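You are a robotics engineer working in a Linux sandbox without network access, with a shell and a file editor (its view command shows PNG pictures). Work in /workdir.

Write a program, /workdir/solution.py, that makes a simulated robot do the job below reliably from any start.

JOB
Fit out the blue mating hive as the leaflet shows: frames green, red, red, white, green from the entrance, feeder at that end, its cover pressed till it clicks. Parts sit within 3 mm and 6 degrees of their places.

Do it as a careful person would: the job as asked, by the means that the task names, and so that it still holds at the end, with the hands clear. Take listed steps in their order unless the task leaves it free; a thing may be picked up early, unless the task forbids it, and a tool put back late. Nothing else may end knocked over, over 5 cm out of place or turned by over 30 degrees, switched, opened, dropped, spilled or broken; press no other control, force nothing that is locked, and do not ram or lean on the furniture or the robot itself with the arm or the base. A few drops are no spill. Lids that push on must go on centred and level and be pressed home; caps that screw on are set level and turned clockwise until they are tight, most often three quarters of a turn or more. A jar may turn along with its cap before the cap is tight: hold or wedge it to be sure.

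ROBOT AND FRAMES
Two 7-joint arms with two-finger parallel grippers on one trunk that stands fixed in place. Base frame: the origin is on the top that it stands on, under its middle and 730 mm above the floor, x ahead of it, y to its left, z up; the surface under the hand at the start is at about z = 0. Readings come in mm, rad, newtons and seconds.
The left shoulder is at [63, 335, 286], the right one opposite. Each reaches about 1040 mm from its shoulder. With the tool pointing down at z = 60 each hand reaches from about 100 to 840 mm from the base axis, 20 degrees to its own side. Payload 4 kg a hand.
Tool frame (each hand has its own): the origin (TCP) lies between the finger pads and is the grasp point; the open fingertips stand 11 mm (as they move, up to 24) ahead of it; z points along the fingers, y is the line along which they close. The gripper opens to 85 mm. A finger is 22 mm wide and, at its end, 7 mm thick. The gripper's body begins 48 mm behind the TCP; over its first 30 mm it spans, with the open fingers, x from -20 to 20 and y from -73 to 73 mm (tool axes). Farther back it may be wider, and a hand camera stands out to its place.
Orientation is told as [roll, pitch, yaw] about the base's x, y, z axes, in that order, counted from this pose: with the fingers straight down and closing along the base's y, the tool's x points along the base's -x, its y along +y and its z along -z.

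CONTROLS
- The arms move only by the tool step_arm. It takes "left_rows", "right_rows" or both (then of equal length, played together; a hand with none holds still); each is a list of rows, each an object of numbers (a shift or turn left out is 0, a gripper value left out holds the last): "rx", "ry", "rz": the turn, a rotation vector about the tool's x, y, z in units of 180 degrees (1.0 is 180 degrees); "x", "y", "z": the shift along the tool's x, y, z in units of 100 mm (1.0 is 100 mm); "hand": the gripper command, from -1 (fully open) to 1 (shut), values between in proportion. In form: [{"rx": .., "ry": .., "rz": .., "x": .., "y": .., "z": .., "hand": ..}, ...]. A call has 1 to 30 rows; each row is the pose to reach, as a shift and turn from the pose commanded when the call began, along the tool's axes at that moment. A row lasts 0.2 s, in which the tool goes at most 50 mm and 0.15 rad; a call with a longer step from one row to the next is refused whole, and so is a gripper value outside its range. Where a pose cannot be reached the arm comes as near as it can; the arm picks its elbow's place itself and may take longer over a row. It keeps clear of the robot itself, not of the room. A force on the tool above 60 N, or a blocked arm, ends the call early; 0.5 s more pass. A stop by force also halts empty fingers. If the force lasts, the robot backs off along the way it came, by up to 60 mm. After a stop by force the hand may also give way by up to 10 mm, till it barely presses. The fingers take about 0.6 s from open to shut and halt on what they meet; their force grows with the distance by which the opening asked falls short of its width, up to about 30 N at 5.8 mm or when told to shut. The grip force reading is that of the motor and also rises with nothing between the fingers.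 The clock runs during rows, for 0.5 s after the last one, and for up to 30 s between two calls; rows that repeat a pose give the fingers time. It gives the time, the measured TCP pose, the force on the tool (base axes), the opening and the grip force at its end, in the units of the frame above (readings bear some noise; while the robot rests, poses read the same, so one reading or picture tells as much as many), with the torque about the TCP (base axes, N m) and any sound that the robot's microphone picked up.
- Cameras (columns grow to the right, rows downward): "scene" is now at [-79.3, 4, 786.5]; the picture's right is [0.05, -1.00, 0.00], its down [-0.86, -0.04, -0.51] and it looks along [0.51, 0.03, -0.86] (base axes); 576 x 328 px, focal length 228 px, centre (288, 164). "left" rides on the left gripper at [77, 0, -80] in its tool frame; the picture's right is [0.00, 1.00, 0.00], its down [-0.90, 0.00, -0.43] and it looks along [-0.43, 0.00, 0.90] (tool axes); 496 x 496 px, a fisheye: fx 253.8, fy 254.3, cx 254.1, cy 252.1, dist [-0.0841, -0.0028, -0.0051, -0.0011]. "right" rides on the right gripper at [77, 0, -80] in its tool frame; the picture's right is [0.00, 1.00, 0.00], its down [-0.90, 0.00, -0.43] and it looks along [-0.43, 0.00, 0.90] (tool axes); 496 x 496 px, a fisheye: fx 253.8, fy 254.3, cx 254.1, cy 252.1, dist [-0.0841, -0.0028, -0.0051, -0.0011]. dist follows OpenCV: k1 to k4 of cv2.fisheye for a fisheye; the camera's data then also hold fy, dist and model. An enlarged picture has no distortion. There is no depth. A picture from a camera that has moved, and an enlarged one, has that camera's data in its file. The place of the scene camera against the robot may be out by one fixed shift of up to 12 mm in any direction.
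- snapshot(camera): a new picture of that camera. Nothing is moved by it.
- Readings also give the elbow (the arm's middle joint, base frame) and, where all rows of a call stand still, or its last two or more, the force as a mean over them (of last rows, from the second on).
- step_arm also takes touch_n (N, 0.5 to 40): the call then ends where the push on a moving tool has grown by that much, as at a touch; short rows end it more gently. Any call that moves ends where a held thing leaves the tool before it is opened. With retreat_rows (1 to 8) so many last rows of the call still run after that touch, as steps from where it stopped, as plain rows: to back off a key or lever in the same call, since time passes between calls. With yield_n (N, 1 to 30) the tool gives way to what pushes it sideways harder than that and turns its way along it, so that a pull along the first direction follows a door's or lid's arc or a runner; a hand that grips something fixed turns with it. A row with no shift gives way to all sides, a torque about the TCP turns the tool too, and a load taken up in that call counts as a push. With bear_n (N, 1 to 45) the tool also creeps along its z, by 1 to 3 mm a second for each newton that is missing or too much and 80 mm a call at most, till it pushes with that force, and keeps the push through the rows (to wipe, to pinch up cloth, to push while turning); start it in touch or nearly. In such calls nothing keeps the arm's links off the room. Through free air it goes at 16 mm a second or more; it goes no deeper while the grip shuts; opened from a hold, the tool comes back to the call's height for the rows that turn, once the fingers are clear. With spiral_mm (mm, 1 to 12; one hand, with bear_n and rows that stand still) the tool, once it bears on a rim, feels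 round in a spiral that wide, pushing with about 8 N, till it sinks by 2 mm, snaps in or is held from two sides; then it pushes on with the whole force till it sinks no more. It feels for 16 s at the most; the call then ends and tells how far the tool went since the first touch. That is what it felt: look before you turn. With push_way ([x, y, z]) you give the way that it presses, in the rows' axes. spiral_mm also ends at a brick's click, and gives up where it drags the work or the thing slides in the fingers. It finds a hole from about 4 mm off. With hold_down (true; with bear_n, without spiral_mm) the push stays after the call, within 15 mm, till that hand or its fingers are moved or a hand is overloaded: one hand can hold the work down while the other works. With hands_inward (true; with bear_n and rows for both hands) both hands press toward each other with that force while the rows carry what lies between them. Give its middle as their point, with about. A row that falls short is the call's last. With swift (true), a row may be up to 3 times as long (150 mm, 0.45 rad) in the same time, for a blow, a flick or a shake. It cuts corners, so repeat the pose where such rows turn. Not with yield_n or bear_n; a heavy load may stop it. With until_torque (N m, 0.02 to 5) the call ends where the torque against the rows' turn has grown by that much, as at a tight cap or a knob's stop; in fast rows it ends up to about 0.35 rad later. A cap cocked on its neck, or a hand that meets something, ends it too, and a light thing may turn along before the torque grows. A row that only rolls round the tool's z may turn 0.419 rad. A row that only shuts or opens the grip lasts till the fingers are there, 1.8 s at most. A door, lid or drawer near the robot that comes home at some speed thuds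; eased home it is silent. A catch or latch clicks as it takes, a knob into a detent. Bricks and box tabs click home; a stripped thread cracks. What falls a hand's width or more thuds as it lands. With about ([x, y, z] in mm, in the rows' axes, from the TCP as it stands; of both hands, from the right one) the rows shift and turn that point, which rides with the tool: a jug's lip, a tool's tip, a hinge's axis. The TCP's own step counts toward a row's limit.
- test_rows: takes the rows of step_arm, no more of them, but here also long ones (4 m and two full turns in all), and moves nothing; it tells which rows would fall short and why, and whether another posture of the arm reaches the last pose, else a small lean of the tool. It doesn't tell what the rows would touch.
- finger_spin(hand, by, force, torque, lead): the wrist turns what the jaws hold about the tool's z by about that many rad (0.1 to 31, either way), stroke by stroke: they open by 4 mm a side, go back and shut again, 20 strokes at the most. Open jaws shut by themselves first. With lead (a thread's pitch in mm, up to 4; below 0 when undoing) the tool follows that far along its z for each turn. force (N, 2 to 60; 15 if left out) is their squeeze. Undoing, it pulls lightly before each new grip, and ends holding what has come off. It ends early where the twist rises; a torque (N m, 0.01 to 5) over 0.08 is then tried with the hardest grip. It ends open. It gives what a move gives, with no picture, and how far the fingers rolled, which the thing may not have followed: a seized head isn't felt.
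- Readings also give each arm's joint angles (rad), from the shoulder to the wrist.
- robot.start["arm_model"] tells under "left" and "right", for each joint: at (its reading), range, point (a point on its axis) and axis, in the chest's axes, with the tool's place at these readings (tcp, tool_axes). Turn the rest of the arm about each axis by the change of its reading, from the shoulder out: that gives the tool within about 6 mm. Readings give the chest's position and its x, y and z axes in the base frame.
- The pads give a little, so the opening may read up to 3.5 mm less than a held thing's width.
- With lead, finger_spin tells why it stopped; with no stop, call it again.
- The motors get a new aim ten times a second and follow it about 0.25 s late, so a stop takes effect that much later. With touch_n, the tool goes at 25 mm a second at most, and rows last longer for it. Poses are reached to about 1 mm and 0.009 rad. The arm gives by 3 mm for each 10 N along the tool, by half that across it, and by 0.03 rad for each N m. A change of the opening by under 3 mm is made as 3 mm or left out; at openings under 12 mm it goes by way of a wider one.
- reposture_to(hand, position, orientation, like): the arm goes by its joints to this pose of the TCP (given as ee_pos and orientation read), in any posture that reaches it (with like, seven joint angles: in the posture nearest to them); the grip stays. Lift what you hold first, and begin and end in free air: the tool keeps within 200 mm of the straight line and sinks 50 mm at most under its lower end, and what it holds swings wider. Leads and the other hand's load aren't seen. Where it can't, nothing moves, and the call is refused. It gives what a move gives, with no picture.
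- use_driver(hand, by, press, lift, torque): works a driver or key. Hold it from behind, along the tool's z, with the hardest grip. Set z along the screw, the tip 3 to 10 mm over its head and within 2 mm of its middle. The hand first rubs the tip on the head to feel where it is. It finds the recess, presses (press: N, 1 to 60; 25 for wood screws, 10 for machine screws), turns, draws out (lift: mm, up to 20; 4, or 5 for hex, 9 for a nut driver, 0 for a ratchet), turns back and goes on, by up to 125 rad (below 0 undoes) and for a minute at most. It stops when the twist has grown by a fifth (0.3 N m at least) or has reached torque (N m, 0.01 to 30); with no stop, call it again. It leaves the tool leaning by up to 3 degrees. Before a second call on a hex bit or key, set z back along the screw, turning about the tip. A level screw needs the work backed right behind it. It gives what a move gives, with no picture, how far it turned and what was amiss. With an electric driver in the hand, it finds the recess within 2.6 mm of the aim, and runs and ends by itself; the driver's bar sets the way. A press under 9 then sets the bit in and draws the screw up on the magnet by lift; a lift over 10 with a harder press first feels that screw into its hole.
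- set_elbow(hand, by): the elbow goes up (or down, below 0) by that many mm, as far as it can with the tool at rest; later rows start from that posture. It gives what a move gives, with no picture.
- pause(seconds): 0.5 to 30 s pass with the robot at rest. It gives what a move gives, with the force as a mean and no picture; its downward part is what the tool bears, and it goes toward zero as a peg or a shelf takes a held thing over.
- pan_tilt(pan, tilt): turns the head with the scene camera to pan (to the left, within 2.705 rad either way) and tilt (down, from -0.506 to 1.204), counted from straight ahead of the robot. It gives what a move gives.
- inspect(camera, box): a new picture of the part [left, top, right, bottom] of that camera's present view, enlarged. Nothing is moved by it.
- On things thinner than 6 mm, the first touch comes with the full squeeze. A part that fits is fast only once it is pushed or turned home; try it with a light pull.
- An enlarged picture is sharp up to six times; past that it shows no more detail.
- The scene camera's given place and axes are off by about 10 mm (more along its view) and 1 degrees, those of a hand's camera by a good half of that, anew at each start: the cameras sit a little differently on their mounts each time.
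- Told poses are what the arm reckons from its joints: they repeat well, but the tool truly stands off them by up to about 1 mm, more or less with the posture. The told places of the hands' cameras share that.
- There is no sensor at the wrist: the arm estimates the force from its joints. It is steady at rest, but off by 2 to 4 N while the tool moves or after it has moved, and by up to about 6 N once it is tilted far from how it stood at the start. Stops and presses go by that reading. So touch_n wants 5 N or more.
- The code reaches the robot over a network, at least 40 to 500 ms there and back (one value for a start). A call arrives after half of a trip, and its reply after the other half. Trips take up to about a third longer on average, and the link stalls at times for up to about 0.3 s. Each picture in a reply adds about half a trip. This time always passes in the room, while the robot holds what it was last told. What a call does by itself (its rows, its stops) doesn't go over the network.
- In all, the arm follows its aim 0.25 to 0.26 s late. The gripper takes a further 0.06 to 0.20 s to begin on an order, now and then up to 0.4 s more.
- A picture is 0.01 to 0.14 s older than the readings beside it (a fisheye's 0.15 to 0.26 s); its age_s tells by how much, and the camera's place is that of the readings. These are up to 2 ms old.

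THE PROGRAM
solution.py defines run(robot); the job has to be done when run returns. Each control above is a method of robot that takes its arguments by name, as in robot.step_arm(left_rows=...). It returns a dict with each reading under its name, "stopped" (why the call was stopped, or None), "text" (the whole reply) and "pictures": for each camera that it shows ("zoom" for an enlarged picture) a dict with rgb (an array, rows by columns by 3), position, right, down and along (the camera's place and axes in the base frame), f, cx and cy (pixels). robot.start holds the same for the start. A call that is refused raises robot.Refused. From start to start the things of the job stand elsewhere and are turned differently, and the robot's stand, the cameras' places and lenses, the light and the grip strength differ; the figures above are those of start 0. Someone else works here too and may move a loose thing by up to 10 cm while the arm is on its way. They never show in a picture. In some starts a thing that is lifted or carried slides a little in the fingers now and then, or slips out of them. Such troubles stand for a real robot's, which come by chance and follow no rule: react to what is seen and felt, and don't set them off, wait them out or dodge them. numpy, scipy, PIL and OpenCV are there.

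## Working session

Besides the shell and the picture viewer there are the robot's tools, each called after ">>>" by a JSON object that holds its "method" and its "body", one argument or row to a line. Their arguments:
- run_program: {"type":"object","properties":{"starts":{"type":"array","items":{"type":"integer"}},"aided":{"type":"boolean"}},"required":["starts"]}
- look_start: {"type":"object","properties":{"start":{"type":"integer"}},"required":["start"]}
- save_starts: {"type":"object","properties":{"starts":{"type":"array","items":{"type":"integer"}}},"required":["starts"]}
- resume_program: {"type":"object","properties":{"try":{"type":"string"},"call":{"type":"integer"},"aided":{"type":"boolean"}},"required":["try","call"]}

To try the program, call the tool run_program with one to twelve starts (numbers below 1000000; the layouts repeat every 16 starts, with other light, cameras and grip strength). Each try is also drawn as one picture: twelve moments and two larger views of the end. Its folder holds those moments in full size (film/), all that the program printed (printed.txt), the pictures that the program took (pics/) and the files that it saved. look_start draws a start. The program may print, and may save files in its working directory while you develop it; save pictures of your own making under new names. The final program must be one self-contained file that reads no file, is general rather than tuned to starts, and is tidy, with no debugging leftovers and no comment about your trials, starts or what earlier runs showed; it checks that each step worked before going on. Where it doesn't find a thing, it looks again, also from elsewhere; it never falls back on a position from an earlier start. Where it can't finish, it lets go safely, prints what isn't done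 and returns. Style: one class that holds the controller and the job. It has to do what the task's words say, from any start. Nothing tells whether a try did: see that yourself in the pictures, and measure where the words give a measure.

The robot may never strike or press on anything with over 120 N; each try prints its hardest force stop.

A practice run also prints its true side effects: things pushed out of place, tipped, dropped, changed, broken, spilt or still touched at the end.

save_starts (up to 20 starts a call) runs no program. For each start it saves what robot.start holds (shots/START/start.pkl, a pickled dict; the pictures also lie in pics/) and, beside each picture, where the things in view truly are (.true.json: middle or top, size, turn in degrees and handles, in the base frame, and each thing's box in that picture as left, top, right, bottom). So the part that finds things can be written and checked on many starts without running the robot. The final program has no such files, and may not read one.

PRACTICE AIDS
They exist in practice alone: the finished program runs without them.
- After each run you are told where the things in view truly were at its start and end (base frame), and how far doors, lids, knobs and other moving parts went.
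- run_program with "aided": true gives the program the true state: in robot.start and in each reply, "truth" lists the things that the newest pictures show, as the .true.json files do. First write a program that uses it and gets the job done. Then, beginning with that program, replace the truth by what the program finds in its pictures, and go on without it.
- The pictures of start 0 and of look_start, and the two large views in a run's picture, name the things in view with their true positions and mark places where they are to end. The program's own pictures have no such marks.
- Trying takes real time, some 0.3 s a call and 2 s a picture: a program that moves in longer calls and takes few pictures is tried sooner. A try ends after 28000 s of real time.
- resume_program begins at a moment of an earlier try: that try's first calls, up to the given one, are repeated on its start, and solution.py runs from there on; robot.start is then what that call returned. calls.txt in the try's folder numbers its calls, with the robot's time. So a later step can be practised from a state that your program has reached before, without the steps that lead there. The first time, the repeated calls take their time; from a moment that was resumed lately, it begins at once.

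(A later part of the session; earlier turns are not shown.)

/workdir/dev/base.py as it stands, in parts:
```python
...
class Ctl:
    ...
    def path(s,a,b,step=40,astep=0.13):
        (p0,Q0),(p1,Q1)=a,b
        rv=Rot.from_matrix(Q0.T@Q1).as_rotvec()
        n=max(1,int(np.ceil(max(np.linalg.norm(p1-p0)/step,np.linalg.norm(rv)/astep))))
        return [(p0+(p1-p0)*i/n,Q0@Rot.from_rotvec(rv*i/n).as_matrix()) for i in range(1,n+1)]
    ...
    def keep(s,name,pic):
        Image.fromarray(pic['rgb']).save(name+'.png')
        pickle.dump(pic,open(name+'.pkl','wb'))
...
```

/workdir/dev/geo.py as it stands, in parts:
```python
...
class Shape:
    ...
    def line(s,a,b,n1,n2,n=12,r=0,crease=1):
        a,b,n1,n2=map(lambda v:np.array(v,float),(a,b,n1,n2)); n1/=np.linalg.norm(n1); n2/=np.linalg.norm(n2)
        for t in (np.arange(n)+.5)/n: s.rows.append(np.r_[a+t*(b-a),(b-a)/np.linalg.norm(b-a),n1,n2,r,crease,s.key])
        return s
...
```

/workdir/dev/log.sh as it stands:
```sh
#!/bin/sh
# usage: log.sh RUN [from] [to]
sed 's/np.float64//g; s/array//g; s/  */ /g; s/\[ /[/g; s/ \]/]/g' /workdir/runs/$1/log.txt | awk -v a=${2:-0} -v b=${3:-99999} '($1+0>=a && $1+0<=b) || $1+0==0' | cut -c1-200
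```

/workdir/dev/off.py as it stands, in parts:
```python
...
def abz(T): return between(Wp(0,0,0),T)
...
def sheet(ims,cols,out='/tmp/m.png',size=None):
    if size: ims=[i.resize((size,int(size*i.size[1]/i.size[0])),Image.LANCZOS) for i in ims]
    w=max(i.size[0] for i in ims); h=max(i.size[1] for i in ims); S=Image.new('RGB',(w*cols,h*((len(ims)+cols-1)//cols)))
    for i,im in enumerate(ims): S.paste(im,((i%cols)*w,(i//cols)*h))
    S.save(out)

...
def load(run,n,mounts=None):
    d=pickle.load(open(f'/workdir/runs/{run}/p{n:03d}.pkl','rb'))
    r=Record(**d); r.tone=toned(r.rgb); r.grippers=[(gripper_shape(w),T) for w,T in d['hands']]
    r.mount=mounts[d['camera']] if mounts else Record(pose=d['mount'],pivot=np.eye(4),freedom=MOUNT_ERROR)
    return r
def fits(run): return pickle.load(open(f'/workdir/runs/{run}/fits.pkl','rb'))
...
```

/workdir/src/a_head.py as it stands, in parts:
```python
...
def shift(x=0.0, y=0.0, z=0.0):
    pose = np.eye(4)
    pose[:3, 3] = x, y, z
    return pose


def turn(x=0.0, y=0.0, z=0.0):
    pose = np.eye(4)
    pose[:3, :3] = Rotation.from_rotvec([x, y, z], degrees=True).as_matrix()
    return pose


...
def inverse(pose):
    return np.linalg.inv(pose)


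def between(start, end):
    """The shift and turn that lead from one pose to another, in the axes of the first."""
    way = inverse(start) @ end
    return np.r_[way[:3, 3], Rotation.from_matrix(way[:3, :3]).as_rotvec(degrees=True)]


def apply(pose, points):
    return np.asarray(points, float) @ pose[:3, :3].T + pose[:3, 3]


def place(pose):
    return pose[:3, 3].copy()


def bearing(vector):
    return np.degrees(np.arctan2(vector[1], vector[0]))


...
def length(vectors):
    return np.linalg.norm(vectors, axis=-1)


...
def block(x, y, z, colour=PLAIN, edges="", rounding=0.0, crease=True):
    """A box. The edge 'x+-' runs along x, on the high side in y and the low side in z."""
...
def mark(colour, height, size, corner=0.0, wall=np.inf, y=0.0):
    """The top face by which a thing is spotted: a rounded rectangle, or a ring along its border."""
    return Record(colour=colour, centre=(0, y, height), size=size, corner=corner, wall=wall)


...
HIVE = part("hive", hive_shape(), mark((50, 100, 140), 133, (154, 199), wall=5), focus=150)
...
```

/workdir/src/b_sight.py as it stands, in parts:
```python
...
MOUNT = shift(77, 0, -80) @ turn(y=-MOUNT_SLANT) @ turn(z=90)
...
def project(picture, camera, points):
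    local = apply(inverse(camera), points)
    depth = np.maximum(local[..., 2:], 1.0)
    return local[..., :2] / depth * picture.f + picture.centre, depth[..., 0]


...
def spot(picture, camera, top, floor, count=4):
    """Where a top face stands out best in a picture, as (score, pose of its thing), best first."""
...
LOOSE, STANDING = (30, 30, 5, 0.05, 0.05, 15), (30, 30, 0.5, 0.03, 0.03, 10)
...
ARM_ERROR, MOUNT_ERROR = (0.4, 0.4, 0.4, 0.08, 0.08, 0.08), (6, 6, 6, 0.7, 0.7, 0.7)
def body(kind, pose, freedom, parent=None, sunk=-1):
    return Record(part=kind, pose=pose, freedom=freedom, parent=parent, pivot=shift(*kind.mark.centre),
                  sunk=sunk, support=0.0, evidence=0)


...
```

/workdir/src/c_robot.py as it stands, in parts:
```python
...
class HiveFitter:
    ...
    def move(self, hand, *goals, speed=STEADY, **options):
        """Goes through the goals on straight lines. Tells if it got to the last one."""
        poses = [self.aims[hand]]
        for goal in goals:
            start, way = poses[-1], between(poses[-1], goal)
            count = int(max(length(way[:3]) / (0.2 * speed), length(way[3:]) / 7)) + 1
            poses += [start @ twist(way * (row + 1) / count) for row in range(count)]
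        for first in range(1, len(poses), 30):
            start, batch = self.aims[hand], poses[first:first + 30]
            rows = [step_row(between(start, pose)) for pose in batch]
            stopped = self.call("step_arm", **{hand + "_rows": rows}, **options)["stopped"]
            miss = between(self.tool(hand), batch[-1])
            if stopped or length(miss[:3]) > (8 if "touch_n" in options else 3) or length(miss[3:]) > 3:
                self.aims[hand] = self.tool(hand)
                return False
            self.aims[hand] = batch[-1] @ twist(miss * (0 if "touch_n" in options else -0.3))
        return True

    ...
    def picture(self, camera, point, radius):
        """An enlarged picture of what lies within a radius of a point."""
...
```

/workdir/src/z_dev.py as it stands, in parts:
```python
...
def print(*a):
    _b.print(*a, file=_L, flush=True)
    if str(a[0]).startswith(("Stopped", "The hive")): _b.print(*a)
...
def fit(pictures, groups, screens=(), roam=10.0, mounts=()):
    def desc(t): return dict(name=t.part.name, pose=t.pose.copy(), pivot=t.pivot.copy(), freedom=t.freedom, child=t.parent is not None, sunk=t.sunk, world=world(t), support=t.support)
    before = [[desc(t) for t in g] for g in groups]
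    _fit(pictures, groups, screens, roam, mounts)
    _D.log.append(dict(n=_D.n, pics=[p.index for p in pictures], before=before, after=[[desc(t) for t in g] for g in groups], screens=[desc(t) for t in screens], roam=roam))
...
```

View /tmp/m.png

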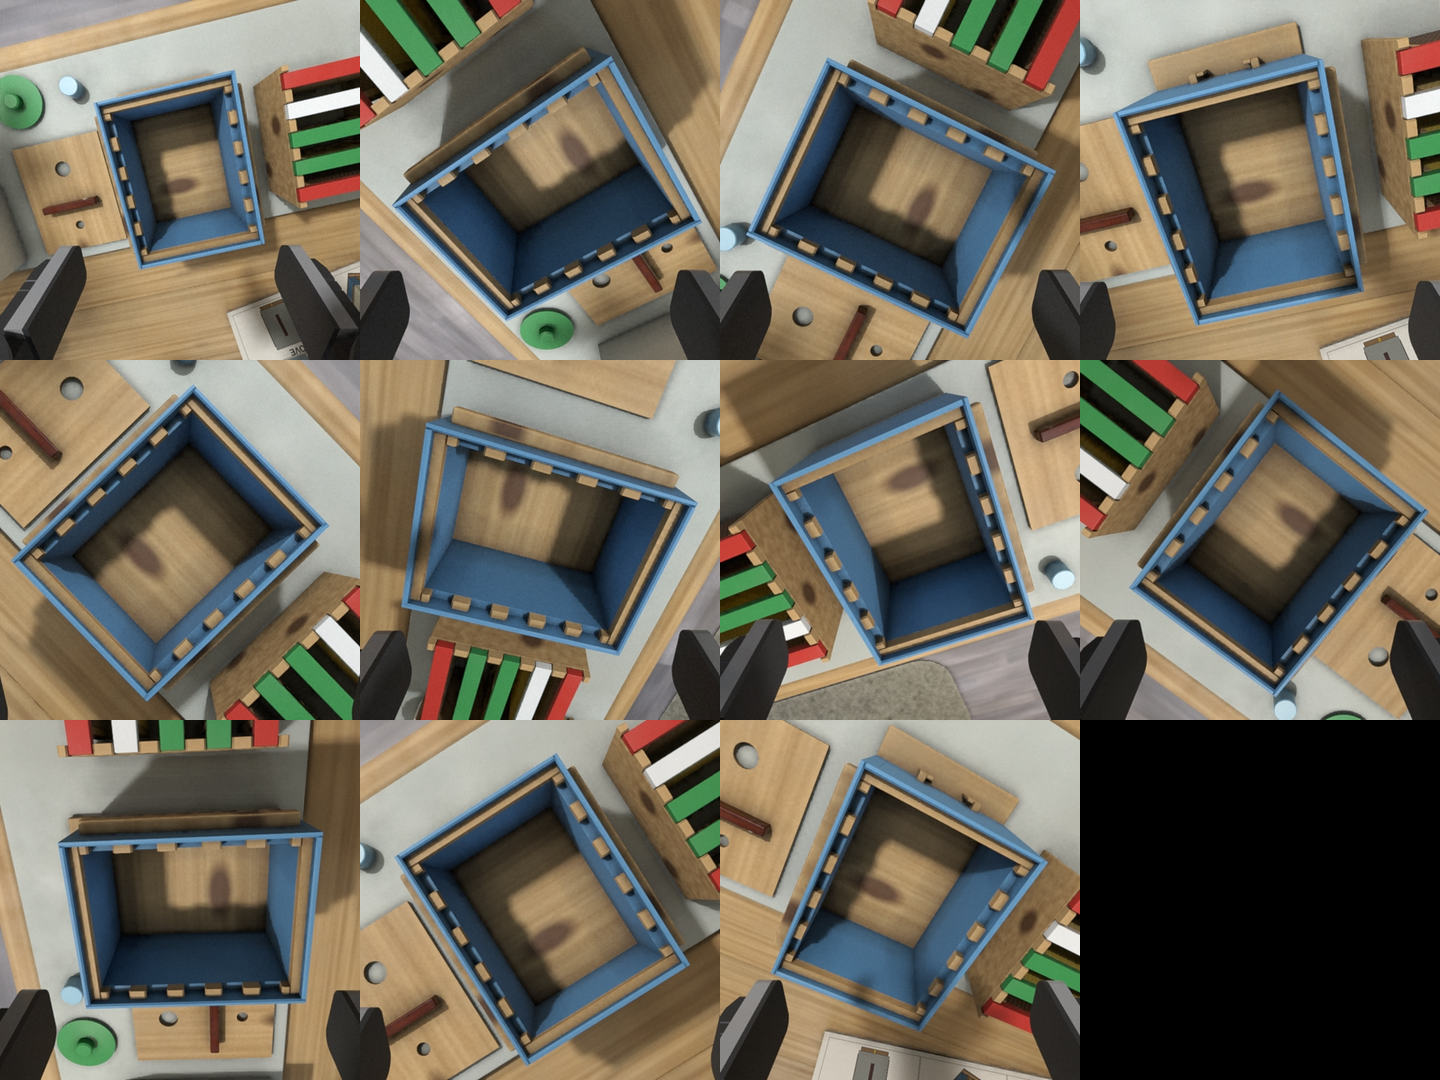

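```bash
cd /workdir && cat > dev/c2.py <<'E'
exec(open('/workdir/dev/off.py').read())
import os
runs=sorted(os.path.basename(r) for r in glob.glob('/workdir/runs/01[12]*'))
def fresh(): return {c:Record(pose=np.eye(4) if c=='scene' else MOUNT,pivot=np.eye(4),freedom=MOUNT_ERROR) for c in('left','right','scene')}
def matches(picture,kind,levels):
    camera,found=picture.pose@picture.mount.pose,[]
    for level in levels:
        for score,pose in spot(picture,camera,kind.mark,level):
            for flip in (0,180):
                t=body(kind,pose@turn(z=flip)@shift(*np.negative(kind.mark.centre)),LOOSE); t.cs=score
                for roam in (8,3): fit([picture],[[t]],roam=roam)
                found.append(t)
    return found
if __name__=='__main__':
  for run in runs:
    M=fresh(); t0=time.time()
    ov=[load(run,n,M) for n in range(5,11)]
    ms=[t for p in ov for t in matches(p,HIVE,[12])]
    ms.sort(key=lambda t:-t.cs*(t.evidence+60))
    t1=time.time()
    p=load(run,12,M)
    m2=matches(p,HIVE,[0,12,24]); m2.sort(key=lambda t:-t.cs*t.evidence)
    f=lambda t:'%.2f %.2f %s'%(t.cs,t.support,abz(t.pose)[[0,1,2,5]].round(0))
    print(run,f(ms[0]),'|',f(m2[0]),'%.1f %.1f'%(t1-t0,time.time()-t1))
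E
python3 dev/c2.py
```

```text
011_start0 0.29 0.98 [ 33. -38.   4.   0.] | 0.34 0.92 [ 35. -39.   8.   0.] 3.0 2.0
011_start13 0.32 0.98 [ 16. -32.  11.  -0.] | 0.37 0.91 [ 32. -38.   9.  -0.] 3.1 2.1
011_start21 0.29 0.99 [ 32. -40.  14.  -1.] | 0.49 0.78 [ 32. -37.   4.   0.] 3.2 2.1
011_start22 0.29 0.72 [ 46. -71.  22. 179.] | 0.64 0.83 [ 30. -38.  12.  -0.] 3.0 2.1
011_start23 0.30 0.64 [  5. -24.  18.  90.] | 0.35 0.80 [  29.  -42.    9. -180.] 3.0 2.2
011_start3 0.28 0.78 [  34.  -65.   28. -179.] | 0.51 0.86 [ 27. -37.  15.  -1.] 3.1 2.3
012_start24 0.29 0.80 [  39.  -64.    6. -179.] | 0.54 0.81 [ 31. -41.  16. 180.] 3.1 2.3
012_start25 0.31 0.93 [ 27. -18.  -2. 180.] | 0.42 0.78 [ 31. -40.  22. 180.] 3.1 2.4
012_start26 0.30 0.98 [ 32. -41.   5. 180.] | 0.50 0.82 [ 35. -31.  11.   0.] 3.0 2.3
012_start27 0.26 0.95 [  8. -56.  -8. 180.] | 0.55 0.84 [ 26. -33.   2. 180.] 3.2 2.3
012_start28 0.24 0.58 [35. -8. -2. 90.] | 0.44 0.78 [ 24. -45.  -2. 180.] 3.2 2.2
012_start29 0.33 0.98 [  22.  -50.    2. -179.] | 0.47 0.76 [  29.  -38.   19. -180.] 3.3 2.3
012_start30 0.30 0.98 [  23.  -52.  -12. -180.] | 0.61 0.76 [ 29. -43.  24.   0.] 3.3 2.3
012_start31 0.38 0.97 [ 41. -33.   4.  -0.] | 0.65 0.83 [ 29. -34.  14.  -0.] 3.5 2.2
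012_start32 0.32 1.00 [  35.  -51.    7. -180.] | 0.48 0.85 [ 18. -42.   3.   0.] 3.2 2.2
012_start33 0.29 0.95 [ 22. -35.  10.  -0.] | 0.53 0.83 [ 24. -38.  12.   0.] 3.1 2.2
012_start34 0.33 0.98 [  23.  -65.   10. -179.] | 0.50 0.77 [ 30. -47.  10. 180.] 3.1 2.1
012_start35 0.32 0.98 [  13.  -51.   12. -179.] | 0.43 0.82 [ 33. -41.   9.  -1.] 3.1 2.2
```

```bash
cd /workdir && cat > dev/c3.py <<'E'
exec(open('/workdir/dev/c2.py').read().split("if __name__")[0])
for run in runs:
    M=fresh(); t0=time.time()
    p=load(run,12,M)
    rough=max(matches(p,HIVE,[0,12,24]),key=lambda t:t.cs*t.evidence)
    rec=[f for f in fits(run) if len(f['pics'])>5][0]
    pics=[load(run,n,M) for n in rec['pics']]
    out=[]
    start=shift(*place(rough.pose)[:2],12)@turn(z=bearing(rough.pose[:,0]))
    for hand in ('right','left'):
        views=[q for q in pics if q.camera==hand]; mount=M[hand]; trials=[]
        for off in range(-24,25,8):
            mount.pose=MOUNT@shift(z=off)
            hive=body(HIVE,start,(30,30,15,.02,.02,10))
            for roam in (25,10,4): fit(views,[[hive]],roam=roam,mounts=[mount])
            trials.append((hive,mount.pose))
        hive,mount.pose=max(trials,key=lambda t:t[0].evidence); start=hive.pose
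        out.append(''.join(str(int(t[0].support*10)) for t in trials))
    both=[body(HIVE,start@turn(z=f),hive.freedom) for f in (0,180)]
    for h in both: fit(pics,[[h]],roam=2)
    hive=max(both,key=lambda t:t.evidence)
    fit(pics,[[hive]],roam=0,mounts=[M['left'],M['right']])
    print(run,out,[round(h.support,2) for h in both],round(hive.support,2),abz(hive.pose)[[0,1,2,5]],between(MOUNT,M['left'].pose)[:3],between(MOUNT,M['right'].pose)[:3],'%.0f'%(time.time()-t0))
E
python3 dev/c3.py | sed 's/np.float64//g'
```

```text
011_start0 ['4888848', '5588888'] [(0.87), (0.77)] 0.87 [ 30.04 -40.18  11.74  -0.28] [-2.58 -3.25  3.67] [-6.26  2.45 -4.14] 10
011_start13 ['4888868', '5588888'] [(0.86), (0.8)] 0.86 [ 30.89 -40.47  11.72  -0.21] [-0.01 -3.82  4.1 ] [-1.25  1.46 -2.22] 11
011_start21 ['8588884', '5667999'] [(0.85), (0.79)] 0.85 [ 30.02 -40.16  12.35  -0.17] [ 6.03  2.18 11.23] [-0.18  1.74 -8.76] 10
011_start22 ['2488888', '5788783'] [(0.84), (0.81)] 0.84 [ 29.98 -39.9   11.81  -1.09] [ 5.77  2.74 -1.89] [ 4.66 -0.18  4.41] 11
011_start23 ['4777777', '3777777'] [(0.78), (0.87)] 0.87 [ 29.29 -39.44  11.91   0.1 ] [-4.99 -2.48 -4.82] [ 0.97 -1.89 -4.11] 10
011_start3 ['4488888', '4488888'] [(0.85), (0.77)] 0.85 [ 29.49 -39.14  11.96  -0.39] [6.75 1.6  6.67] [5.26 4.92 2.87] 10
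012_start24 ['4488884', '4777777'] [(0.78), (0.87)] 0.87 [ 30.22 -40.2   11.03   0.36] [-5.03 -4.06  4.1 ] [-1.65  0.48  4.87] 10
012_start25 ['5447888', '4607777'] [(0.77), (0.86)] 0.86 [ 30.2  -39.74  11.68  -0.13] [ 2.29  5.66 11.98] [ 1.55 -1.16  9.4 ] 9
012_start26 ['4568868', '5886848'] [(0.85), (0.8)] 0.85 [ 30.05 -39.98  10.98  -0.05] [-4.48 -0.04 -6.77] [-2.18  6.22  1.32] 9
012_start27 ['6888888', '6777533'] [(0.59), (0.85)] 0.85 [ 29.48 -38.95  12.11   0.49] [ -5.6   -3.14 -13.65] [-2.15  5.31 -9.26] 9
012_start28 ['8888834', '4647777'] [(0.61), (0.81)] 0.81 [ 29.59 -40.39  11.8    0.02] [-1.35 -0.11  6.65] [  6.43  -4.72 -14.45] 9
012_start29 ['4448888', '3577777'] [(0.8), (0.85)] 0.85 [ 30.49 -38.73  11.55   0.11] [-5.98  3.46 -1.84] [1.78 0.18 7.35] 9
012_start30 ['4448888', '4888888'] [(0.87), (0.81)] 0.87 [ 30.09 -39.4   12.25  -0.14] [-0.59 -5.97  3.51] [-0.02 -5.14 11.44] 9
012_start31 ['4568888', '4788888'] [(0.85), (0.8)] 0.85 [ 30.24 -39.15  12.1   -0.06] [-4.37  3.69 -0.72] [3.59 4.32 2.06] 9
012_start32 ['4888548', '5888888'] [(0.85), (0.8)] 0.85 [ 29.61 -39.99  12.62  -0.  ] [ 2.43 -3.13 -2.81] [ 11.59  -2.73 -10.37] 9
012_start33 ['4488884', '8888987'] [(0.87), (0.8)] 0.87 [ 29.87 -40.04  12.49   0.1 ] [-3.27  6.2  -9.16] [ 3.97 -0.13 -0.14] 9
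012_start34 ['5777774', '4777777'] [(0.73), (0.86)] 0.86 [ 29.15 -39.22  11.08   0.4 ] [2.11 2.33 1.65] [-0.26 -4.52 -1.98] 9
012_start35 ['4888848', '5488888'] [(0.84), (0.76)] 0.84 [ 30.4  -40.49  12.38  -0.22] [ 0.96 -3.17  5.97] [-0.91 -1.35 -4.46] 9
```

```bash
cd /workdir && cat > dev/c4.py <<'E'
exec(open('/workdir/dev/off.py').read())
L=[('012_start33',n) for n in (362,364,366,368)]+[('012_start30',n) for n in (330,332,334,336)]+[('011_start13',283),('011_start13',330),('011_start13',376),('011_start21',113)]
sheet([Image.fromarray(load(r,n).rgb) for r,n in L],4,size=400)
E
python3 dev/c4.py
```

```text
(no output)
```

View /tmp/m.png

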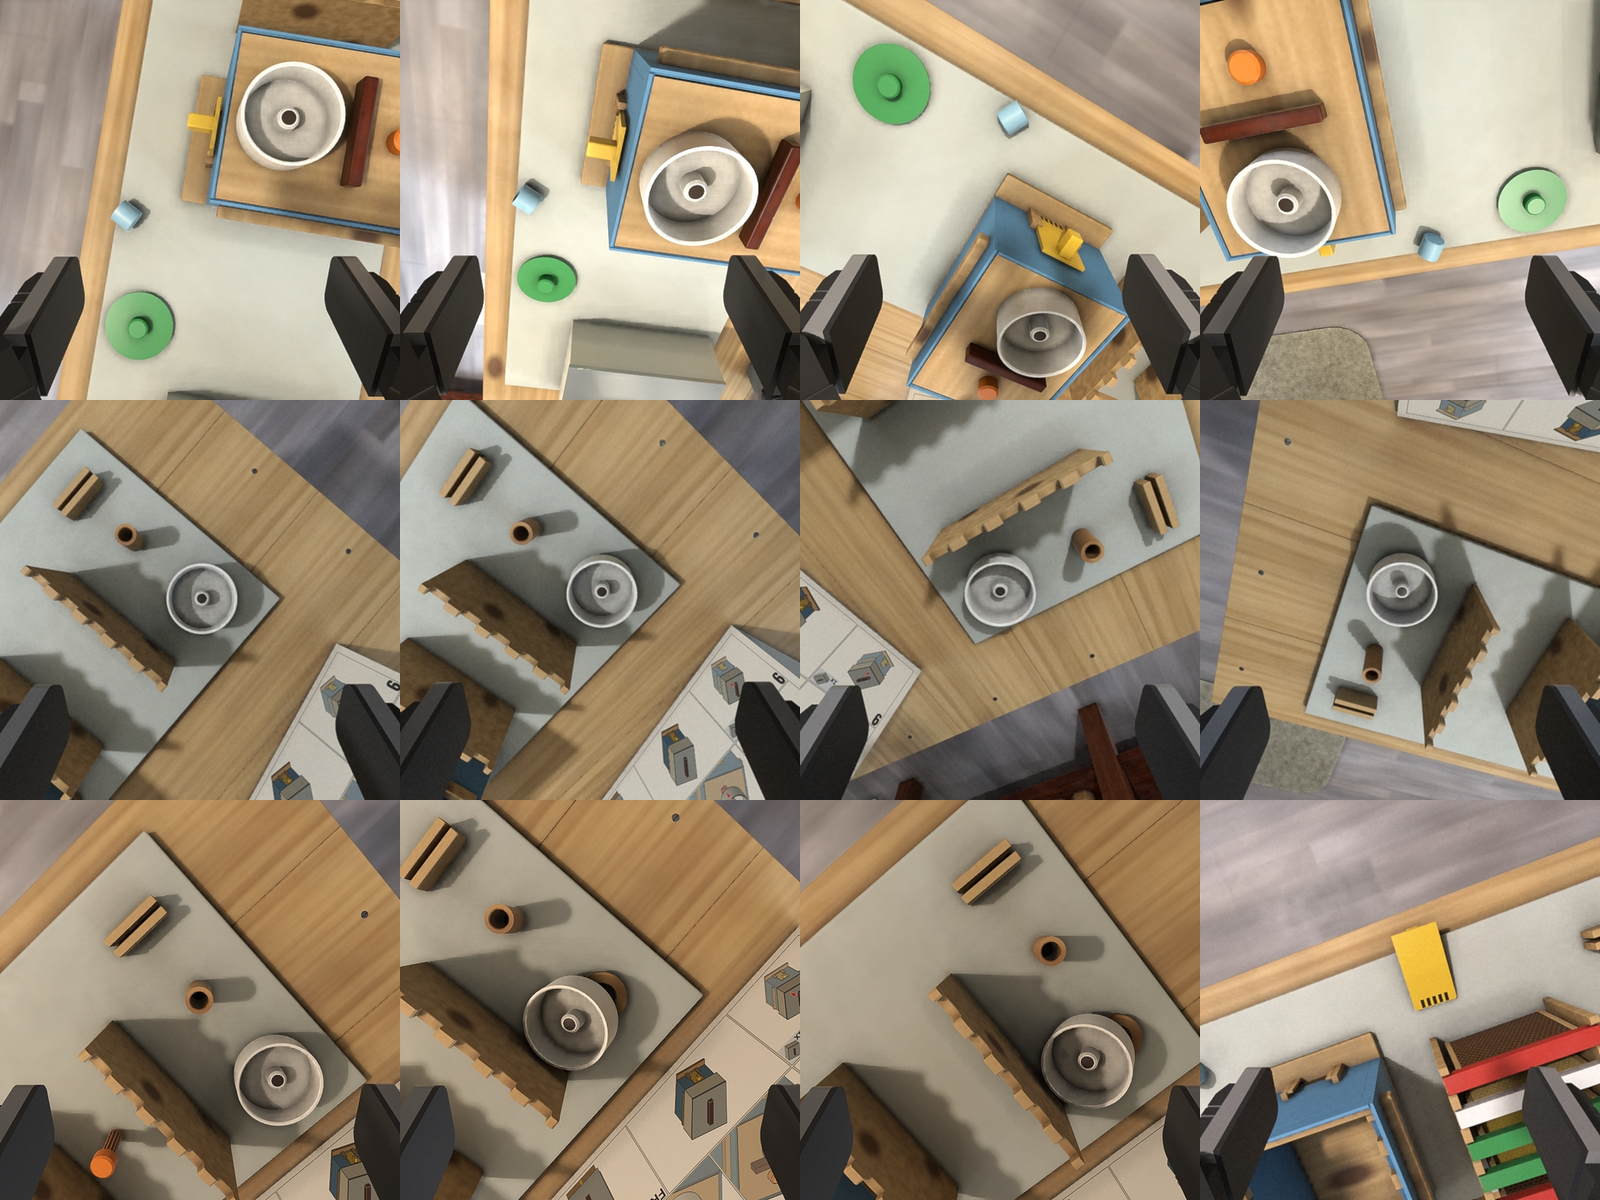

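```bash
cd /workdir && for s in 24 25 27 29 34 35; do echo == $s; dev/log.sh 012_start$s 0 175 | sed -n '/recognise entrance/,/CONFIRM/p' | grep -v "plan\|recognise" | cut -c1-175 | sed 's/stopped in row//; s/(right hand)//; s/step_arm//'| head -14; done
```

```text
== 24
 110.4 lower 24.0 left -0.3 [-0.7, 0.0, -0.5]
 115.7 pick #45 True 0.9 [395.56 103.85 8.27 -0.01 -0. 0.95] 13.9 33.2
 120.7 watch #49 True sup 0.80 0.95 hive [32.54 -40.87 10.7 0.84] rel [-1.2 107.39 162.09 -1.92 -0.52 -0.12] slide [1.58 -0.69 -1.09 -0.65 -2.17 -0.14]
 129.1 lower 95.2 left -0.3 [0.3, -1.6, -0.7]
 130.4 watch #55 True sup 0.71 0.96 hive [31.17 -40.77 10.8 0.69] rel [0.96 100.42 54.6 0.52 0.28 -0.09] slide [-1.08 0.68 0.01 0.16 0.43 0.18]
 133.8 watch #59 True sup 0.75 0.96 hive [31.05 -40.63 10.92 0.68] rel [0.4 99.94 54.35 0.14 -0.03 -0.13] slide [0.21 0.55 -0.15 -0.01 0.07 0.06]
 139.5 #62  {}  6 : TOUCH []
 141.1 #63  {}  4 : TOUCH []
 141.1 lower 49.8 left 43.7 [0.0, -1.8, -0.4]
 141.1 watch #65 True sup 0.75 0.95 hive [31.27 -40.74 10.98 0.71] rel [-0.86 99.51 48.69 -1.07 0.61 0.22] slide [-0.38 -0.28 0.66 0.72 -1.22 -0.17]
 153.1 #66  {'bear_n': 10, 'spiral_mm': 3}  1 : it sank and bears again, or is held from two sides []
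 153.1 watch #68 True sup 0.73 0.82 hive [31.51 -40.92 10.42 0.58] rel [-0.1 96.87 7.98 -1.86 1.11 1.] slide [-4.31 -1.1 2.63 0.17 -0.39 -0.8]
 153.1 insert #68 True [-0.1 96.87 7.98 -1.86 1.11 1.]
 162.2 watch #75 True sup 0.78 0.88 hive [31.5 -40.7 10.44 0.82] rel [-0.02 99.48 10.24 -2.49 -0.31 -0.17] slide 
== 25
 102.3 lower 24.0 left -0.4 [1.2, -0.6, 0.4]
 107.1 pick #45 True 0.88 [395.44 104.48 9.86 -0.01 0. -0.34] 13.9 40.0
 111.7 watch #49 True sup 0.87 0.85 hive [30.94 -39.88 11.45 0.08] rel [0.9 105.9 161.05 -2.03 -0.44 0.44] slide [0.85 -0.63 -1.45 -0.29 -2.03 -0.62]
 119.1 lower 95.9 left -0.2 [0.4, -0.8, -0.2]
 120.2 watch #55 True sup 0.72 0.94 hive [30.55 -39.98 11.4 -0.07] rel [1.65 100.47 53.22 0.6 -0.71 0.32] slide [-0.73 0.53 0.85 -0.71 0.33 -0.34]
 122.8 watch #59 True sup 0.71 0.91 hive [30.45 -40.02 11.79 -0.15] rel [-0.65 99.95 55.07 -0.26 -0.06 -0.24] slide [0.37 -0.77 -0.19 0.11 -0.05 0.16]
 130.3 #62  {}  21 : TOUCH []
 130.3 lower 50.0 left 7.9 [1.9, 0.0, 0.5]
 130.3 insert #62 True [-0.15 100.74 13.14 -0.43 -0. 0.06]
 136.4 watch #69 True sup 0.81 0.86 hive [30.6 -39.8 11.53 -0.03] rel [1.28 100.78 9.95 -0.23 -0.25 -0.09] slide 
 136.4 CONFIRM #69 entrance gate True
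== 27
 112.6 lower 24.0 left -1.6 [-0.4, 0.0, 1.1]
 117.9 pick #47 True 0.94 [394.65 105.96 10.57 -0.02 0. -0.68] 14.0 40.6
 122.8 watch #51 True sup 0.93 0.95 hive [27.85 -38.93 12.05 -0.41] rel [3.66 104.97 161. -1.62 -1.41 0.36] slide [-0.43 -0.29 -1.09 -1.3 -1.58 -0.98]
 126.0 watch #55 True sup 0.96 0.91 hive [27.82 -39.01 11.76 -0.58] rel [0.29 107.78 159.01 0.2 0.14 -0.14] slide [-0.52 0.47 -0.31 -0.14 0.27 0.04]
 133.9 lower 94.9 left -0.4 [0.4, 0.0, 0.5]
 135.1 watch #61 True sup 0.69 0.94 hive [28.53 -38.89 11.94 -0.58] rel [-0.23 100.38 54.69 -0.01 -0.36 -0.33] slide [0.57 -0.27 0.65 -0.48 -0.19 0.03]
 138.3 watch #65 True sup 0.77 0.94 hive [28.5 -39.19 11.94 -0.61] rel [1.21 99.62 54.83 -0.03 -0.71 0.34] slide [-0.15 0.03 0.66 -0.35 -0.08 -0.23]
 143.5 #68  {}  6 : TOUCH []
 145.1 #69  {}  4 : TOUCH []
 145.1 lower 49.7 left 43.2 [-0.1, -1.2, 3.8]
 145.1 watch #71 True sup 0.79 0.93 hive [28.18 -39. 12.63 -0.83] rel [0.81 100.21 47.55 -0.42 -0.56 0.19] slide [0.02 -0.19 0.3 -0.6 -0.26 0.2]
 154.6 #72  {'bear_n': 10, 'spiral_mm': 3}  1 : it sank and bears again, or is held from two sides []
 154.6 watch #74 True sup 0.81 0.90 hive [28.54 -39.19 12.74 -0.6] rel [3.41 99.8 7.65 -1.31 -0.56 0.53] slide [-0.84 0.72 0.26 0.59 0.72 0.08]
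 154.6 insert #74 True [3.41 99.8 7.65 -1.31 -0.56 0.53]
== 29
 99.2 lower 24.0 left -0.0 [0.1, -1.1, -0.1]
 104.4 pick #47 True 0.91 [395.81 105.27 9.37 -0.01 -0.01 0.54] 14.1 41.6
 109.6 watch #51 True sup 0.79 0.91 hive [31.4 -39.23 11.44 0.39] rel [2.1 106.8 160.71 -1.25 -0.77 0.03] slide [0.38 0.47 -1.94 -0.62 -1.44 -0.27]
 116.2 lower 95.3 left -0.7 [-0.1, -0.9, -0.3]
 117.2 watch #57 True sup 0.81 0.93 hive [30.85 -39.13 11.69 0.11] rel [0.66 100.63 55.03 0.03 -0.26 0.53] slide [0.46 -0.1 -0.16 -0.34 -0.33 -0.18]
 123.8 #60  {}  20 : TOUCH []
 123.8 lower 50.0 left 10.2 [2.9, 1.0, -1.0]
 123.8 watch #62 True sup 0.72 0.80 hive [31.09 -39.04 11.27 0.16] rel [-0.29 101. 15.7 -0.26 -0.48 0.04] slide [0.28 -0.83 0.09 -0.12 -0.07 0.03]
 134.8 #63  {'bear_n': 10, 'spiral_mm': 3}  1 : it sank and bears again, or is held from two sides []
 134.8 watch #65 True sup 0.81 0.71 hive [32.22 -44.37 11.11 -0.1] rel [0.7 93.11 5.74 -3.9 -1.06 -0.39] slide [-6.58 0.42 4.33 0.04 -0.65 -0.02]
 137.0 watch #68 True sup 0.75 0.92 hive [32.15 -44.5 11.27 -0.24] rel [0.94 99.61 60.11 -2.67 -1.76 0.3] slide [6.2 -0.6 -4.41 -0.41 1.22 -0.61]
 139.1 watch #72 True sup 0.79 0.87 hive [32.39 -44.69 10.84 -0.09] rel [0.03 100.57 55.34 0.21 0.1 0.05] slide [-0.26 0.06 -0.07 -0.01 0.07 0.07]
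 145.9 #75  {}  21 : TOUCH []
 145.9 lower 50.1 left 9.4 [3.6, 1.9, 1.3]
== 34
 98.2 lower 24.0 left -0.7 [1.7, 0.9, 1.0]
 102.4 pick #47 True 0.92 [394.76 105.26 11.1 -0. -0.01 0.31] 14.0 30.7
 106.9 watch #51 True sup 0.84 0.95 hive [29.62 -40.55 10.53 0.52] rel [0.74 106.09 157.68 -1.69 -0.74 0.41] slide [-0.78 -0.33 1.13 -0.56 -1.8 -0.3]
 113.5 lower 94.6 left -0.7 [-0.1, 0.3, -0.8]
 114.5 watch #57 True sup 0.72 0.91 hive [30.44 -40.84 9.69 0.81] rel [-1.53 100.67 56.57 -0.2 -0.48 -0.31] slide [0.94 -2.08 -1.17 -0.11 -0.16 -0.07]
 116.6 watch #61 True sup 0.70 0.92 hive [29.95 -40.61 9.51 0.78] rel [0.21 100.9 55.3 0.23 0.74 -0.1] slide [-0.45 0.83 0.5 0.39 0.13 0.26]
 118.7 watch #65 True sup 0.72 0.92 hive [30.54 -40.8 9.21 0.9] rel [-1.02 101.2 56.01 0.18 -0.25 -0.07] slide [0.35 -0.77 -0.53 -0.21 0.01 -0.08]
 120.8 watch #69 True sup 0.71 0.96 hive [30.1 -40.74 8.89 0.92] rel [-0.34 101.2 55.88 0.32 -0.32 -0.12] slide [-0.13 -0.3 0.06 -0.08 0.13 0.01]
 127.5 #72  {}  20 : TOUCH []
 127.5 lower 50.1 left 11.4 [3.1, 2.6, -1.3]
 127.5 watch #74 True sup 0.65 0.87 hive [30.57 -41.03 9.01 0.91] rel [0.17 100.31 16.25 -0.42 0.25 0.08] slide [-0.26 0.53 0.06 0.05 0.07 0.1]
 136.9 #75  {'bear_n': 10, 'spiral_mm': 3}  1 : it sank and bears again, or is held from two sides []
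 136.9 watch #77 True sup 0.60 0.71 hive [30.13 -40.37 9.41 0.68] rel [-0.63 99. 8.11 -2.07 0.32 0.75] slide [-1.85 -0.59 3.78 0.59 0.63 -0.8]
 136.9 insert #77 True [-0.63 99. 8.11 -2.07 0.32 0.75]
== 35
 104.8 lower 24.0 left -0.3 [1.0, 1.1, 0.5]
 109.7 pick #45 True 0.91 [395.13 103.86 9.71 0. -0.01 0.08] 14.1 35.4
 114.3 watch #49 True sup 0.87 0.88 hive [30.34 -40.25 12.63 -0.05] rel [2.58 107.25 161.21 -1.82 -0.99 -0.42] slide [1.97 0.23 -2.07 -0.96 -1.93 -0.29]
 121.9 lower 95.1 left -0.2 [-0.5, 1.0, 2.0]
 123.0 watch #55 True sup 0.70 0.97 hive [29.95 -40.1 12.91 -0.28] rel [0.81 100.28 56.02 -0.6 -0.96 0.35] slide [1.23 -0.2 -0.82 -0.82 -0.51 -0.36]
 125.8 watch #59 True sup 0.75 0.94 hive [29.96 -40.1 13.16 -0.2] rel [0.95 100.95 53.42 0.41 -0.21 -0.02] slide [-0.96 0.35 0.57 -0.28 0.04 -0.04]
 132.9 #62  {}  18 : TOUCH []
 134.5 #63  {}  4 : TOUCH []
 134.5 lower 49.5 left 12.2 [4.3, 4.9, -0.7]
 134.5 watch #65 True sup 0.70 0.96 hive [29.74 -40.38 12.98 -0.15] rel [1.74 100.5 16.8 -0.14 -0.6 -0.35] slide [-0.93 0.93 0.72 -0.22 0.16 0.63]
 142.1 #66  {'bear_n': 10, 'spiral_mm': 3}  1 : it sank and bears again, or is held from two sides []
 142.1 watch #68 True sup 0.56 0.95 hive [29.76 -40.15 12.2 -0.41] rel [0.74 98.35 11.53 -2.7 -1.4 -0.33] slide [-0.6 -0.36 0.79 -0.03 -1.37 0.23]
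 142.1 insert #68 True [0.74 98.35 11.53 -2.7 -1.4 -0.33]
 149.1 watch #75 True sup 0.77 0.87 hive [29.83 -40.53 12.4 -0.17] rel [-0.13 99.67 10.34 -2.02 -0.23 -0.12] slide 
```

```bash
cd /workdir && dev/log.sh 012_start26 530 560 | cut -c1-150; echo; dev/log.sh 012_start28 600 630| cut -c1-150; echo; dev/log.sh 012_start33 515 545| cut -c1-150; echo;  dev/log.sh 012_start34 150 180| cut -c1-150; echo;  dev/log.sh 012_start28 300 330| cut -c1-150
```

```text
 534.0 recognise bee guard p364 at [-38.99 48.81] ((0.91), ([-111.36, 114.94, 7.31, -0. , 0. , 34.19]))
 534.0 plan left ('tool yaw', 79, 'lean', (0.0), 'up', ([-111.36, 114.94, 198.44]))
 542.8 #370 step_arm {} stopped in row 5 (left hand): TOUCH []
 542.8 lower 24.0 left 6.3 [-0.1, 1.7, 1.5]
 546.1 pick #372 False 0.96 [-110.15 114.72 11.27 -0. 0. 34.19] 41.5 0.1
 553.3 recognise bee guard p376 at [-111.36 114.94] ((0.93), ([-109.47, 114.52, 10.14, 0. , 0. , 16.37]))
 553.3 plan left ('tool yaw', -119, 'lean', (0.0), 'up', ([-109.47, 114.52, 198.44]))
The hive is fitted out.
cpu 68.133115922 calls 474

 601.6 recognise bee guard p389 at [-97.34 138.97] ((0.84), ([-110.48, 113.87, 10.33, 0. , -0. , 37.79]))
 601.6 plan left ('tool yaw', 83, 'lean', (0.0), 'up', ([-110.48, 113.87, 199.63]))
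 611.3 #395 step_arm {} stopped in row 5 (left hand): TOUCH []
 611.3 lower 24.0 left 6.0 [-1.5, 2.2, -0.6]
 614.9 pick #397 False 0.97 [-110.32 114. 11.86 0. 0. 37.79] 42.4 0.0
 621.3 recognise bee guard p401 at [-110.48 113.87] ((0.9), ([-110.4 , 113.95, 9.31, 0. , 0. , 26.68]))
 621.3 plan left ('tool yaw', 72, 'lean', (0.0), 'up', ([-110.4 , 113.95, 199.63]))
The hive is fitted out.
cpu 80.027430082 calls 503

 516.1 recognise bee guard p334 at [-37.51 63.76] ((0.86), ([-110.94, 115.21, 10.42, -0. , 0.01, 40.12]))
 516.1 plan left ('tool yaw', 85, 'lean', (0.0), 'up', ([-110.94, 115.21, 200.25]))
 524.5 #340 step_arm {} stopped in row 3 (left hand): TOUCH []
 525.8 #341 step_arm {} stopped in row 3 (left hand): TOUCH []
 525.8 lower 24.0 left 20.6 [2.2, -0.2, -2.1]
 529.0 pick #343 False 0.93 [-109.63 114.8 12.95 -0. 0.01 40.12] 42.6 0.0
 535.5 recognise bee guard p347 at [-110.94 115.21] ((0.89), ([-109.32, 115.22, 12.48, -0. , 0. , 4.72]))
 535.5 plan left ('tool yaw', -130, 'lean', (0.0), 'up', ([-109.32, 115.22, 200.25]))
 544.9 lower 24.0 left -0.2 [0.5, 0.9, 0.1]
The hive is fitted out.
cpu 64.449113423 calls 436

 150.0 recognise green frame p87 at [238.91 -46.35] ((0.85), ([238.96, -29.25, 17.65, 0. , 0. , 179.91]))
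 150.0 plan right ('tool yaw', 135, 'lean', (0.0), 'up', ([238.96, -29.25, 167.71]))
 159.3 lower 24.0 left 2.5 [3.7, 0.5, 4.2]
 162.3 pick #95 False 0.94 [239.38 -29.23 18.75 0.01 -0. -179.38] 25.4 0.0
 167.2 recognise green frame p98 at [238.96 -29.25] ((0.98), ([239.67, -63.92, 19.03, 0. , 0. , -179.54]))
 167.2 plan right ('tool yaw', 135, 'lean', (0.0), 'up', ([239.67, -63.92, 167.71]))
 175.8 lower 24.0 left 0.1 [2.0, -0.1, -0.1]
 179.8 pick #107 True 0.96 [239.3 -63.91 18.38 0.02 0. -179.49] 17.9 30.7
Stopped, as taker dropped. Not fitted: crown board, queen cage, feeder, bee guard, feeder cover, roof.
cpu 44.655652277 calls 288

 307.3 recognise red frame p182 at [239.98 53.06] ((0.92), ([242.78, -92.05, 31.33, -0. , 0. , -179.96]))
 307.3 plan right ('tool yaw', 135, 'lean', (0.0), 'up', ([242.78, -92.05, 169.67]))
 315.4 pick #187 False 0.25 [241.48 -87.87 31.19 0. -0. 179.11] 25.2 0.0
 319.7 recognise red frame p190 at [242.78 -92.05] ((0.94), ([238.89, -100.32, 19.09, 0. , 0.01, 179.49]))
 319.7 plan right ('tool yaw', 134, 'lean', (0.0), 'up', ([238.89, -100.32, 169.67]))
 328.2 lower 24.0 left -0.0 [-1.0, 2.7, 3.9]
The hive is fitted out.
cpu 80.027430082 calls 503
```

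```bash
cd /workdir && cat > dev/c5.py <<'E'
exec(open('/workdir/dev/c2.py').read().split("if __name__")[0])
TRUE={'entrance gate':[(395.25,105)],'green frame':[(240,-65),(240,-30)],'red frame':[(240,-100),(240,40)],'white frame':[(240,5)],'crown board':[(-164.75,-50.1)],'queen cage':[(395.25,19.8)],'feeder':[(395,-90.3)],'bee guard':[(-109.7,115)],'feeder cover':[(-204.6,115.1)],'roof':[(-365,-40.2)]}
def matches(picture,kind,hive):
    camera,found=picture.pose@picture.mount.pose,[]
    for score,pose in spot(picture,camera,kind.mark,12+kind.rest):
        for flip in (0,180) if kind.twins==(0,) else (0,):
            t=body(kind,pose@turn(z=flip)@shift(*np.negative(kind.mark.centre)),(30,30,1,.05,.05,15),sunk=kind.sunk); t.cs=score
            for roam in (8,3): fit([picture],[[t]],[hive],roam=roam)
            found.append(t)
    return found
for run in runs[int(sys.argv[1])::int(sys.argv[2])]:
    M=fresh(); t0=time.time()
    ov=[load(run,n,M) for n in range(5,11)]
    hive=body(HIVE,Wp(30.1,-40.15,12),(.01,)*6)
    M['scene'].freedom=(10,10,15,1,1,1)
    for roam in (45,20,5): fit(ov,[[hive]],roam=roam,mounts=[M['scene']])
    print(run,'%.2f'%hive.support,between(np.eye(4),M['scene'].pose))
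    for name,tr in TRUE.items():
        ms=[t for p in ov for t in matches(p,KINDS[name],hive)]
        ms.sort(key=lambda t:-t.cs*(t.evidence+60)); keep=[]
        for t in ms:
            if all(length(place(t.pose)-place(o.pose))>20 for o in keep): keep.append(t)
        print('   ',name[:9].ljust(9),' | '.join('%.2f %.2f e%d'%(t.cs,t.support,min(length(abz(t.pose)[:2]-np.array(tr)))) for t in keep[:4]))
E
python3 dev/c5.py 2 5
```

```text
011_start21 0.98 [ 0.   -3.4  -0.12 -0.47 -0.03 -0.5 ]
    entrance  0.57 0.40 e223 | 0.38 0.50 e15 | 0.58 0.35 e198 | 0.64 0.36 e259
    green fra 0.71 0.95 e0 | 0.76 0.87 e0 | 0.49 0.69 e48 | 0.61 0.42 e29
    red frame 0.70 0.95 e1 | 0.68 0.96 e1 | 0.55 0.63 e36 | 0.41 0.54 e24
    white fra 0.92 0.98 e1 | 0.73 0.69 e41 | 0.74 0.62 e25 | 0.39 0.59 e499
    crown boa 0.41 1.00 e1 | 0.41 0.56 e28 | 0.32 0.31 e399 | 0.23 0.43 e30
    queen cag 0.48 0.90 e0 | 0.27 0.49 e197 | 0.28 0.38 e167 | 0.20 0.38 e132
    feeder    0.48 0.77 e1 | 0.23 0.41 e305 | 0.18 0.18 e532 | 0.21 0.28 e806
    bee guard 0.44 0.94 e0 | 0.54 0.25 e337 | 0.52 0.00 e136 | 0.48 0.20 e99
    feeder co 0.59 0.97 e0 | 0.36 0.41 e501 | 0.18 0.30 e547 | 0.09 0.39 e637
    roof      0.22 0.94 e1 | 0.42 0.54 e590 | 0.41 0.47 e624 | 0.16 0.66 e38
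012_start25 0.99 [ -1.69  -2.93 -17.56  -0.7    1.15  -0.2 ]
    entrance  0.43 0.50 e14 | 0.56 0.36 e259 | 0.45 0.41 e33 | 0.56 0.38 e228
    green fra 0.77 0.96 e1 | 0.75 0.97 e1 | 0.57 0.72 e40 | 0.58 0.57 e27
    red frame 0.68 0.97 e1 | 0.68 0.94 e1 | 0.55 0.54 e22 | 0.43 0.60 e36
    white fra 0.90 0.94 e0 | 0.70 0.69 e40 | 0.71 0.63 e27 | 0.36 0.49 e307
    crown boa 0.42 0.95 e1 | 0.42 0.51 e28 | 0.24 0.43 e28 | 0.32 0.32 e414
    queen cag 0.42 0.65 e19 | 0.43 0.36 e176 | 0.35 0.44 e299 | 0.29 0.48 e103
    feeder    0.46 0.75 e0 | 0.14 0.27 e482 | 0.21 0.39 e280 | 0.15 0.41 e202
    bee guard 0.51 0.89 e0 | 0.69 0.30 e98 | 0.60 0.00 e219 | 0.52 0.40 e346
    feeder co 0.65 1.00 e0 | 0.37 0.35 e503 | 0.06 0.35 e616 | 0.35 0.30 e597
    roof      0.38 0.92 e1 | 0.38 0.50 e625 | 0.24 0.63 e39 | 0.39 0.47 e590
012_start30 0.51 [-66.73  61.02 -39.74   4.09   2.92   0.11]
    entrance  0.67 0.37 e275 | 0.62 0.39 e232 | 0.48 0.37 e253 | 0.61 0.33 e204
    green fra 0.67 0.98 e13 | 0.71 0.74 e7 | 0.52 0.70 e37 | 0.49 0.60 e52
    red frame 0.62 0.84 e11 | 0.58 0.73 e16 | 0.24 0.36 e780 | 0.18 0.38 e810
    white fra 0.87 0.69 e11 | 0.72 0.51 e41 | 0.67 0.47 e45 | 0.68 0.46 e24
    crown boa 0.40 0.80 e35 | 0.31 0.39 e423 | 0.14 0.76 e187 | 0.14 0.59 e153
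    queen cag 0.50 0.79 e20 | 0.41 0.50 e6 | 0.31 0.59 e177 | 0.27 0.36 e113
    feeder    0.30 0.44 e22 | 0.17 0.35 e843 | 0.18 0.42 e159 | 0.17 0.37 e223
    bee guard 0.34 0.80 e26 | 0.53 0.00 e342 | 0.52 0.00 e187 | 0.45 0.00 e148
    feeder co 0.54 0.89 e30 | 0.19 0.32 e512 | 0.36 0.34 e501 | 0.08 0.43 e651
    roof      0.22 0.60 e42 | 0.30 0.40 e530 | 0.34 0.42 e583 | 0.15 0.38 e66
012_start35 0.99 [  0.56 -10.35   9.58   0.49   0.31   0.48]
    entrance  0.46 0.44 e21 | 0.46 0.44 e14 | 0.49 0.40 e260 | 0.47 0.37 e228
    green fra 0.67 0.96 e1 | 0.66 0.96 e1 | 0.44 0.75 e40 | 0.39 0.60 e62
    red frame 0.71 0.97 e1 | 0.67 0.95 e1 | 0.57 0.60 e34 | 0.55 0.61 e35
    white fra 0.82 0.98 e1 | 0.65 0.58 e25 | 0.61 0.58 e488 | 0.52 0.53 e492
    crown boa 0.39 0.98 e0 | 0.39 0.51 e26 | 0.17 0.48 e232 | 0.27 0.42 e20
    queen cag 0.46 0.98 e0 | 0.26 0.62 e19 | 0.22 0.58 e533 | 0.23 0.59 e121
    feeder    0.37 0.70 e1 | 0.21 0.71 e537 | 0.16 0.74 e515 | 0.15 0.61 e488
    bee guard 0.52 0.45 e208 | 0.53 0.00 e347 | 0.45 0.35 e309 | 0.44 0.35 e326
    feeder co 0.72 0.97 e0 | 0.33 0.45 e504 | 0.17 0.37 e514 | 0.34 0.30 e595
    roof      0.38 1.00 e1 | 0.40 0.54 e623 | 0.27 0.73 e40 | 0.39 0.50 e588
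```

```bash
cd /workdir && cat > dev/c6.py <<'E'
exec(open('/workdir/dev/off.py').read())
def wire(pic,form,T,D,k,col):
    cam=pic.pose@pic.mount.pose
    for lo,hi in form.boxes:
        C=np.array([[x,y,z] for x in(lo[0],hi[0]) for y in (lo[1],hi[1]) for z in (lo[2],hi[2])])
        u=project(pic,cam,apply(T,C))[0]*k
        for i in range(8):
            for j in (1,2,4):
                if not i&j: D.line([*u[i],*u[i|j]],fill=col)
if __name__=='__main__':
    run='012_start31'; out=[]
    for f in sorted(glob.glob(f'/workdir/runs/{run}/p*.pkl')):
        n=int(f[-7:-4]); d=pickle.load(open(f,'rb'))
        if d['camera']=='scene': continue
        o=1 if d['camera']=='left' else 0
        w,T=d['hands'][o]; p=Record(**d); cam=d['pose']@d['mount']
        u,z=project(p,cam,apply(T,[[0,0,0],[77,0,-80]]))
        if (u>20).all() and (u<476).all():
            v=apply(inverse(T),place(cam)); out.append((n,round(w),v.round(),))
    for o in out[::3]: print(o)
E
python3 dev/c6.py
```

```text
(49, 14, array([  79., -240.,  -90.]))
(87, 18, array([-237., -115., -198.]))
(123, 18, array([-239., -148., -196.]))
(159, 18, array([-243., -184., -194.]))
(217, 18, array([-238., -252.,  -90.]))
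(254, 12, array([ 268.,   68., -170.]))
(329, 18, array([ 139., -231., -197.]))
```

```bash
cd /workdir && cat > dev/c7.py <<'E'
exec(open('/workdir/dev/c6.py').read().split("if __name__")[0])
run='012_start31'; ims=[]
for n in (49,123,254,329):
    p=load(run,n); o=1 if p.camera=='left' else 0; form,T=p.grippers[o]; k=1.5
    im=Image.fromarray(p.rgb).resize((744,744),Image.BICUBIC); im=im.point(lambda v:int(255*(v/255)**.6)); D=ImageDraw.Draw(im)
    wire(p,form,T,D,k,(0,255,0)); wire(p,block((20,100),(-22,22),(-110,-65)),T,D,k,(255,0,255)); ims.append(im)
sheet(ims,2)
E
python3 dev/c7.py
```

```text
(no output)
```

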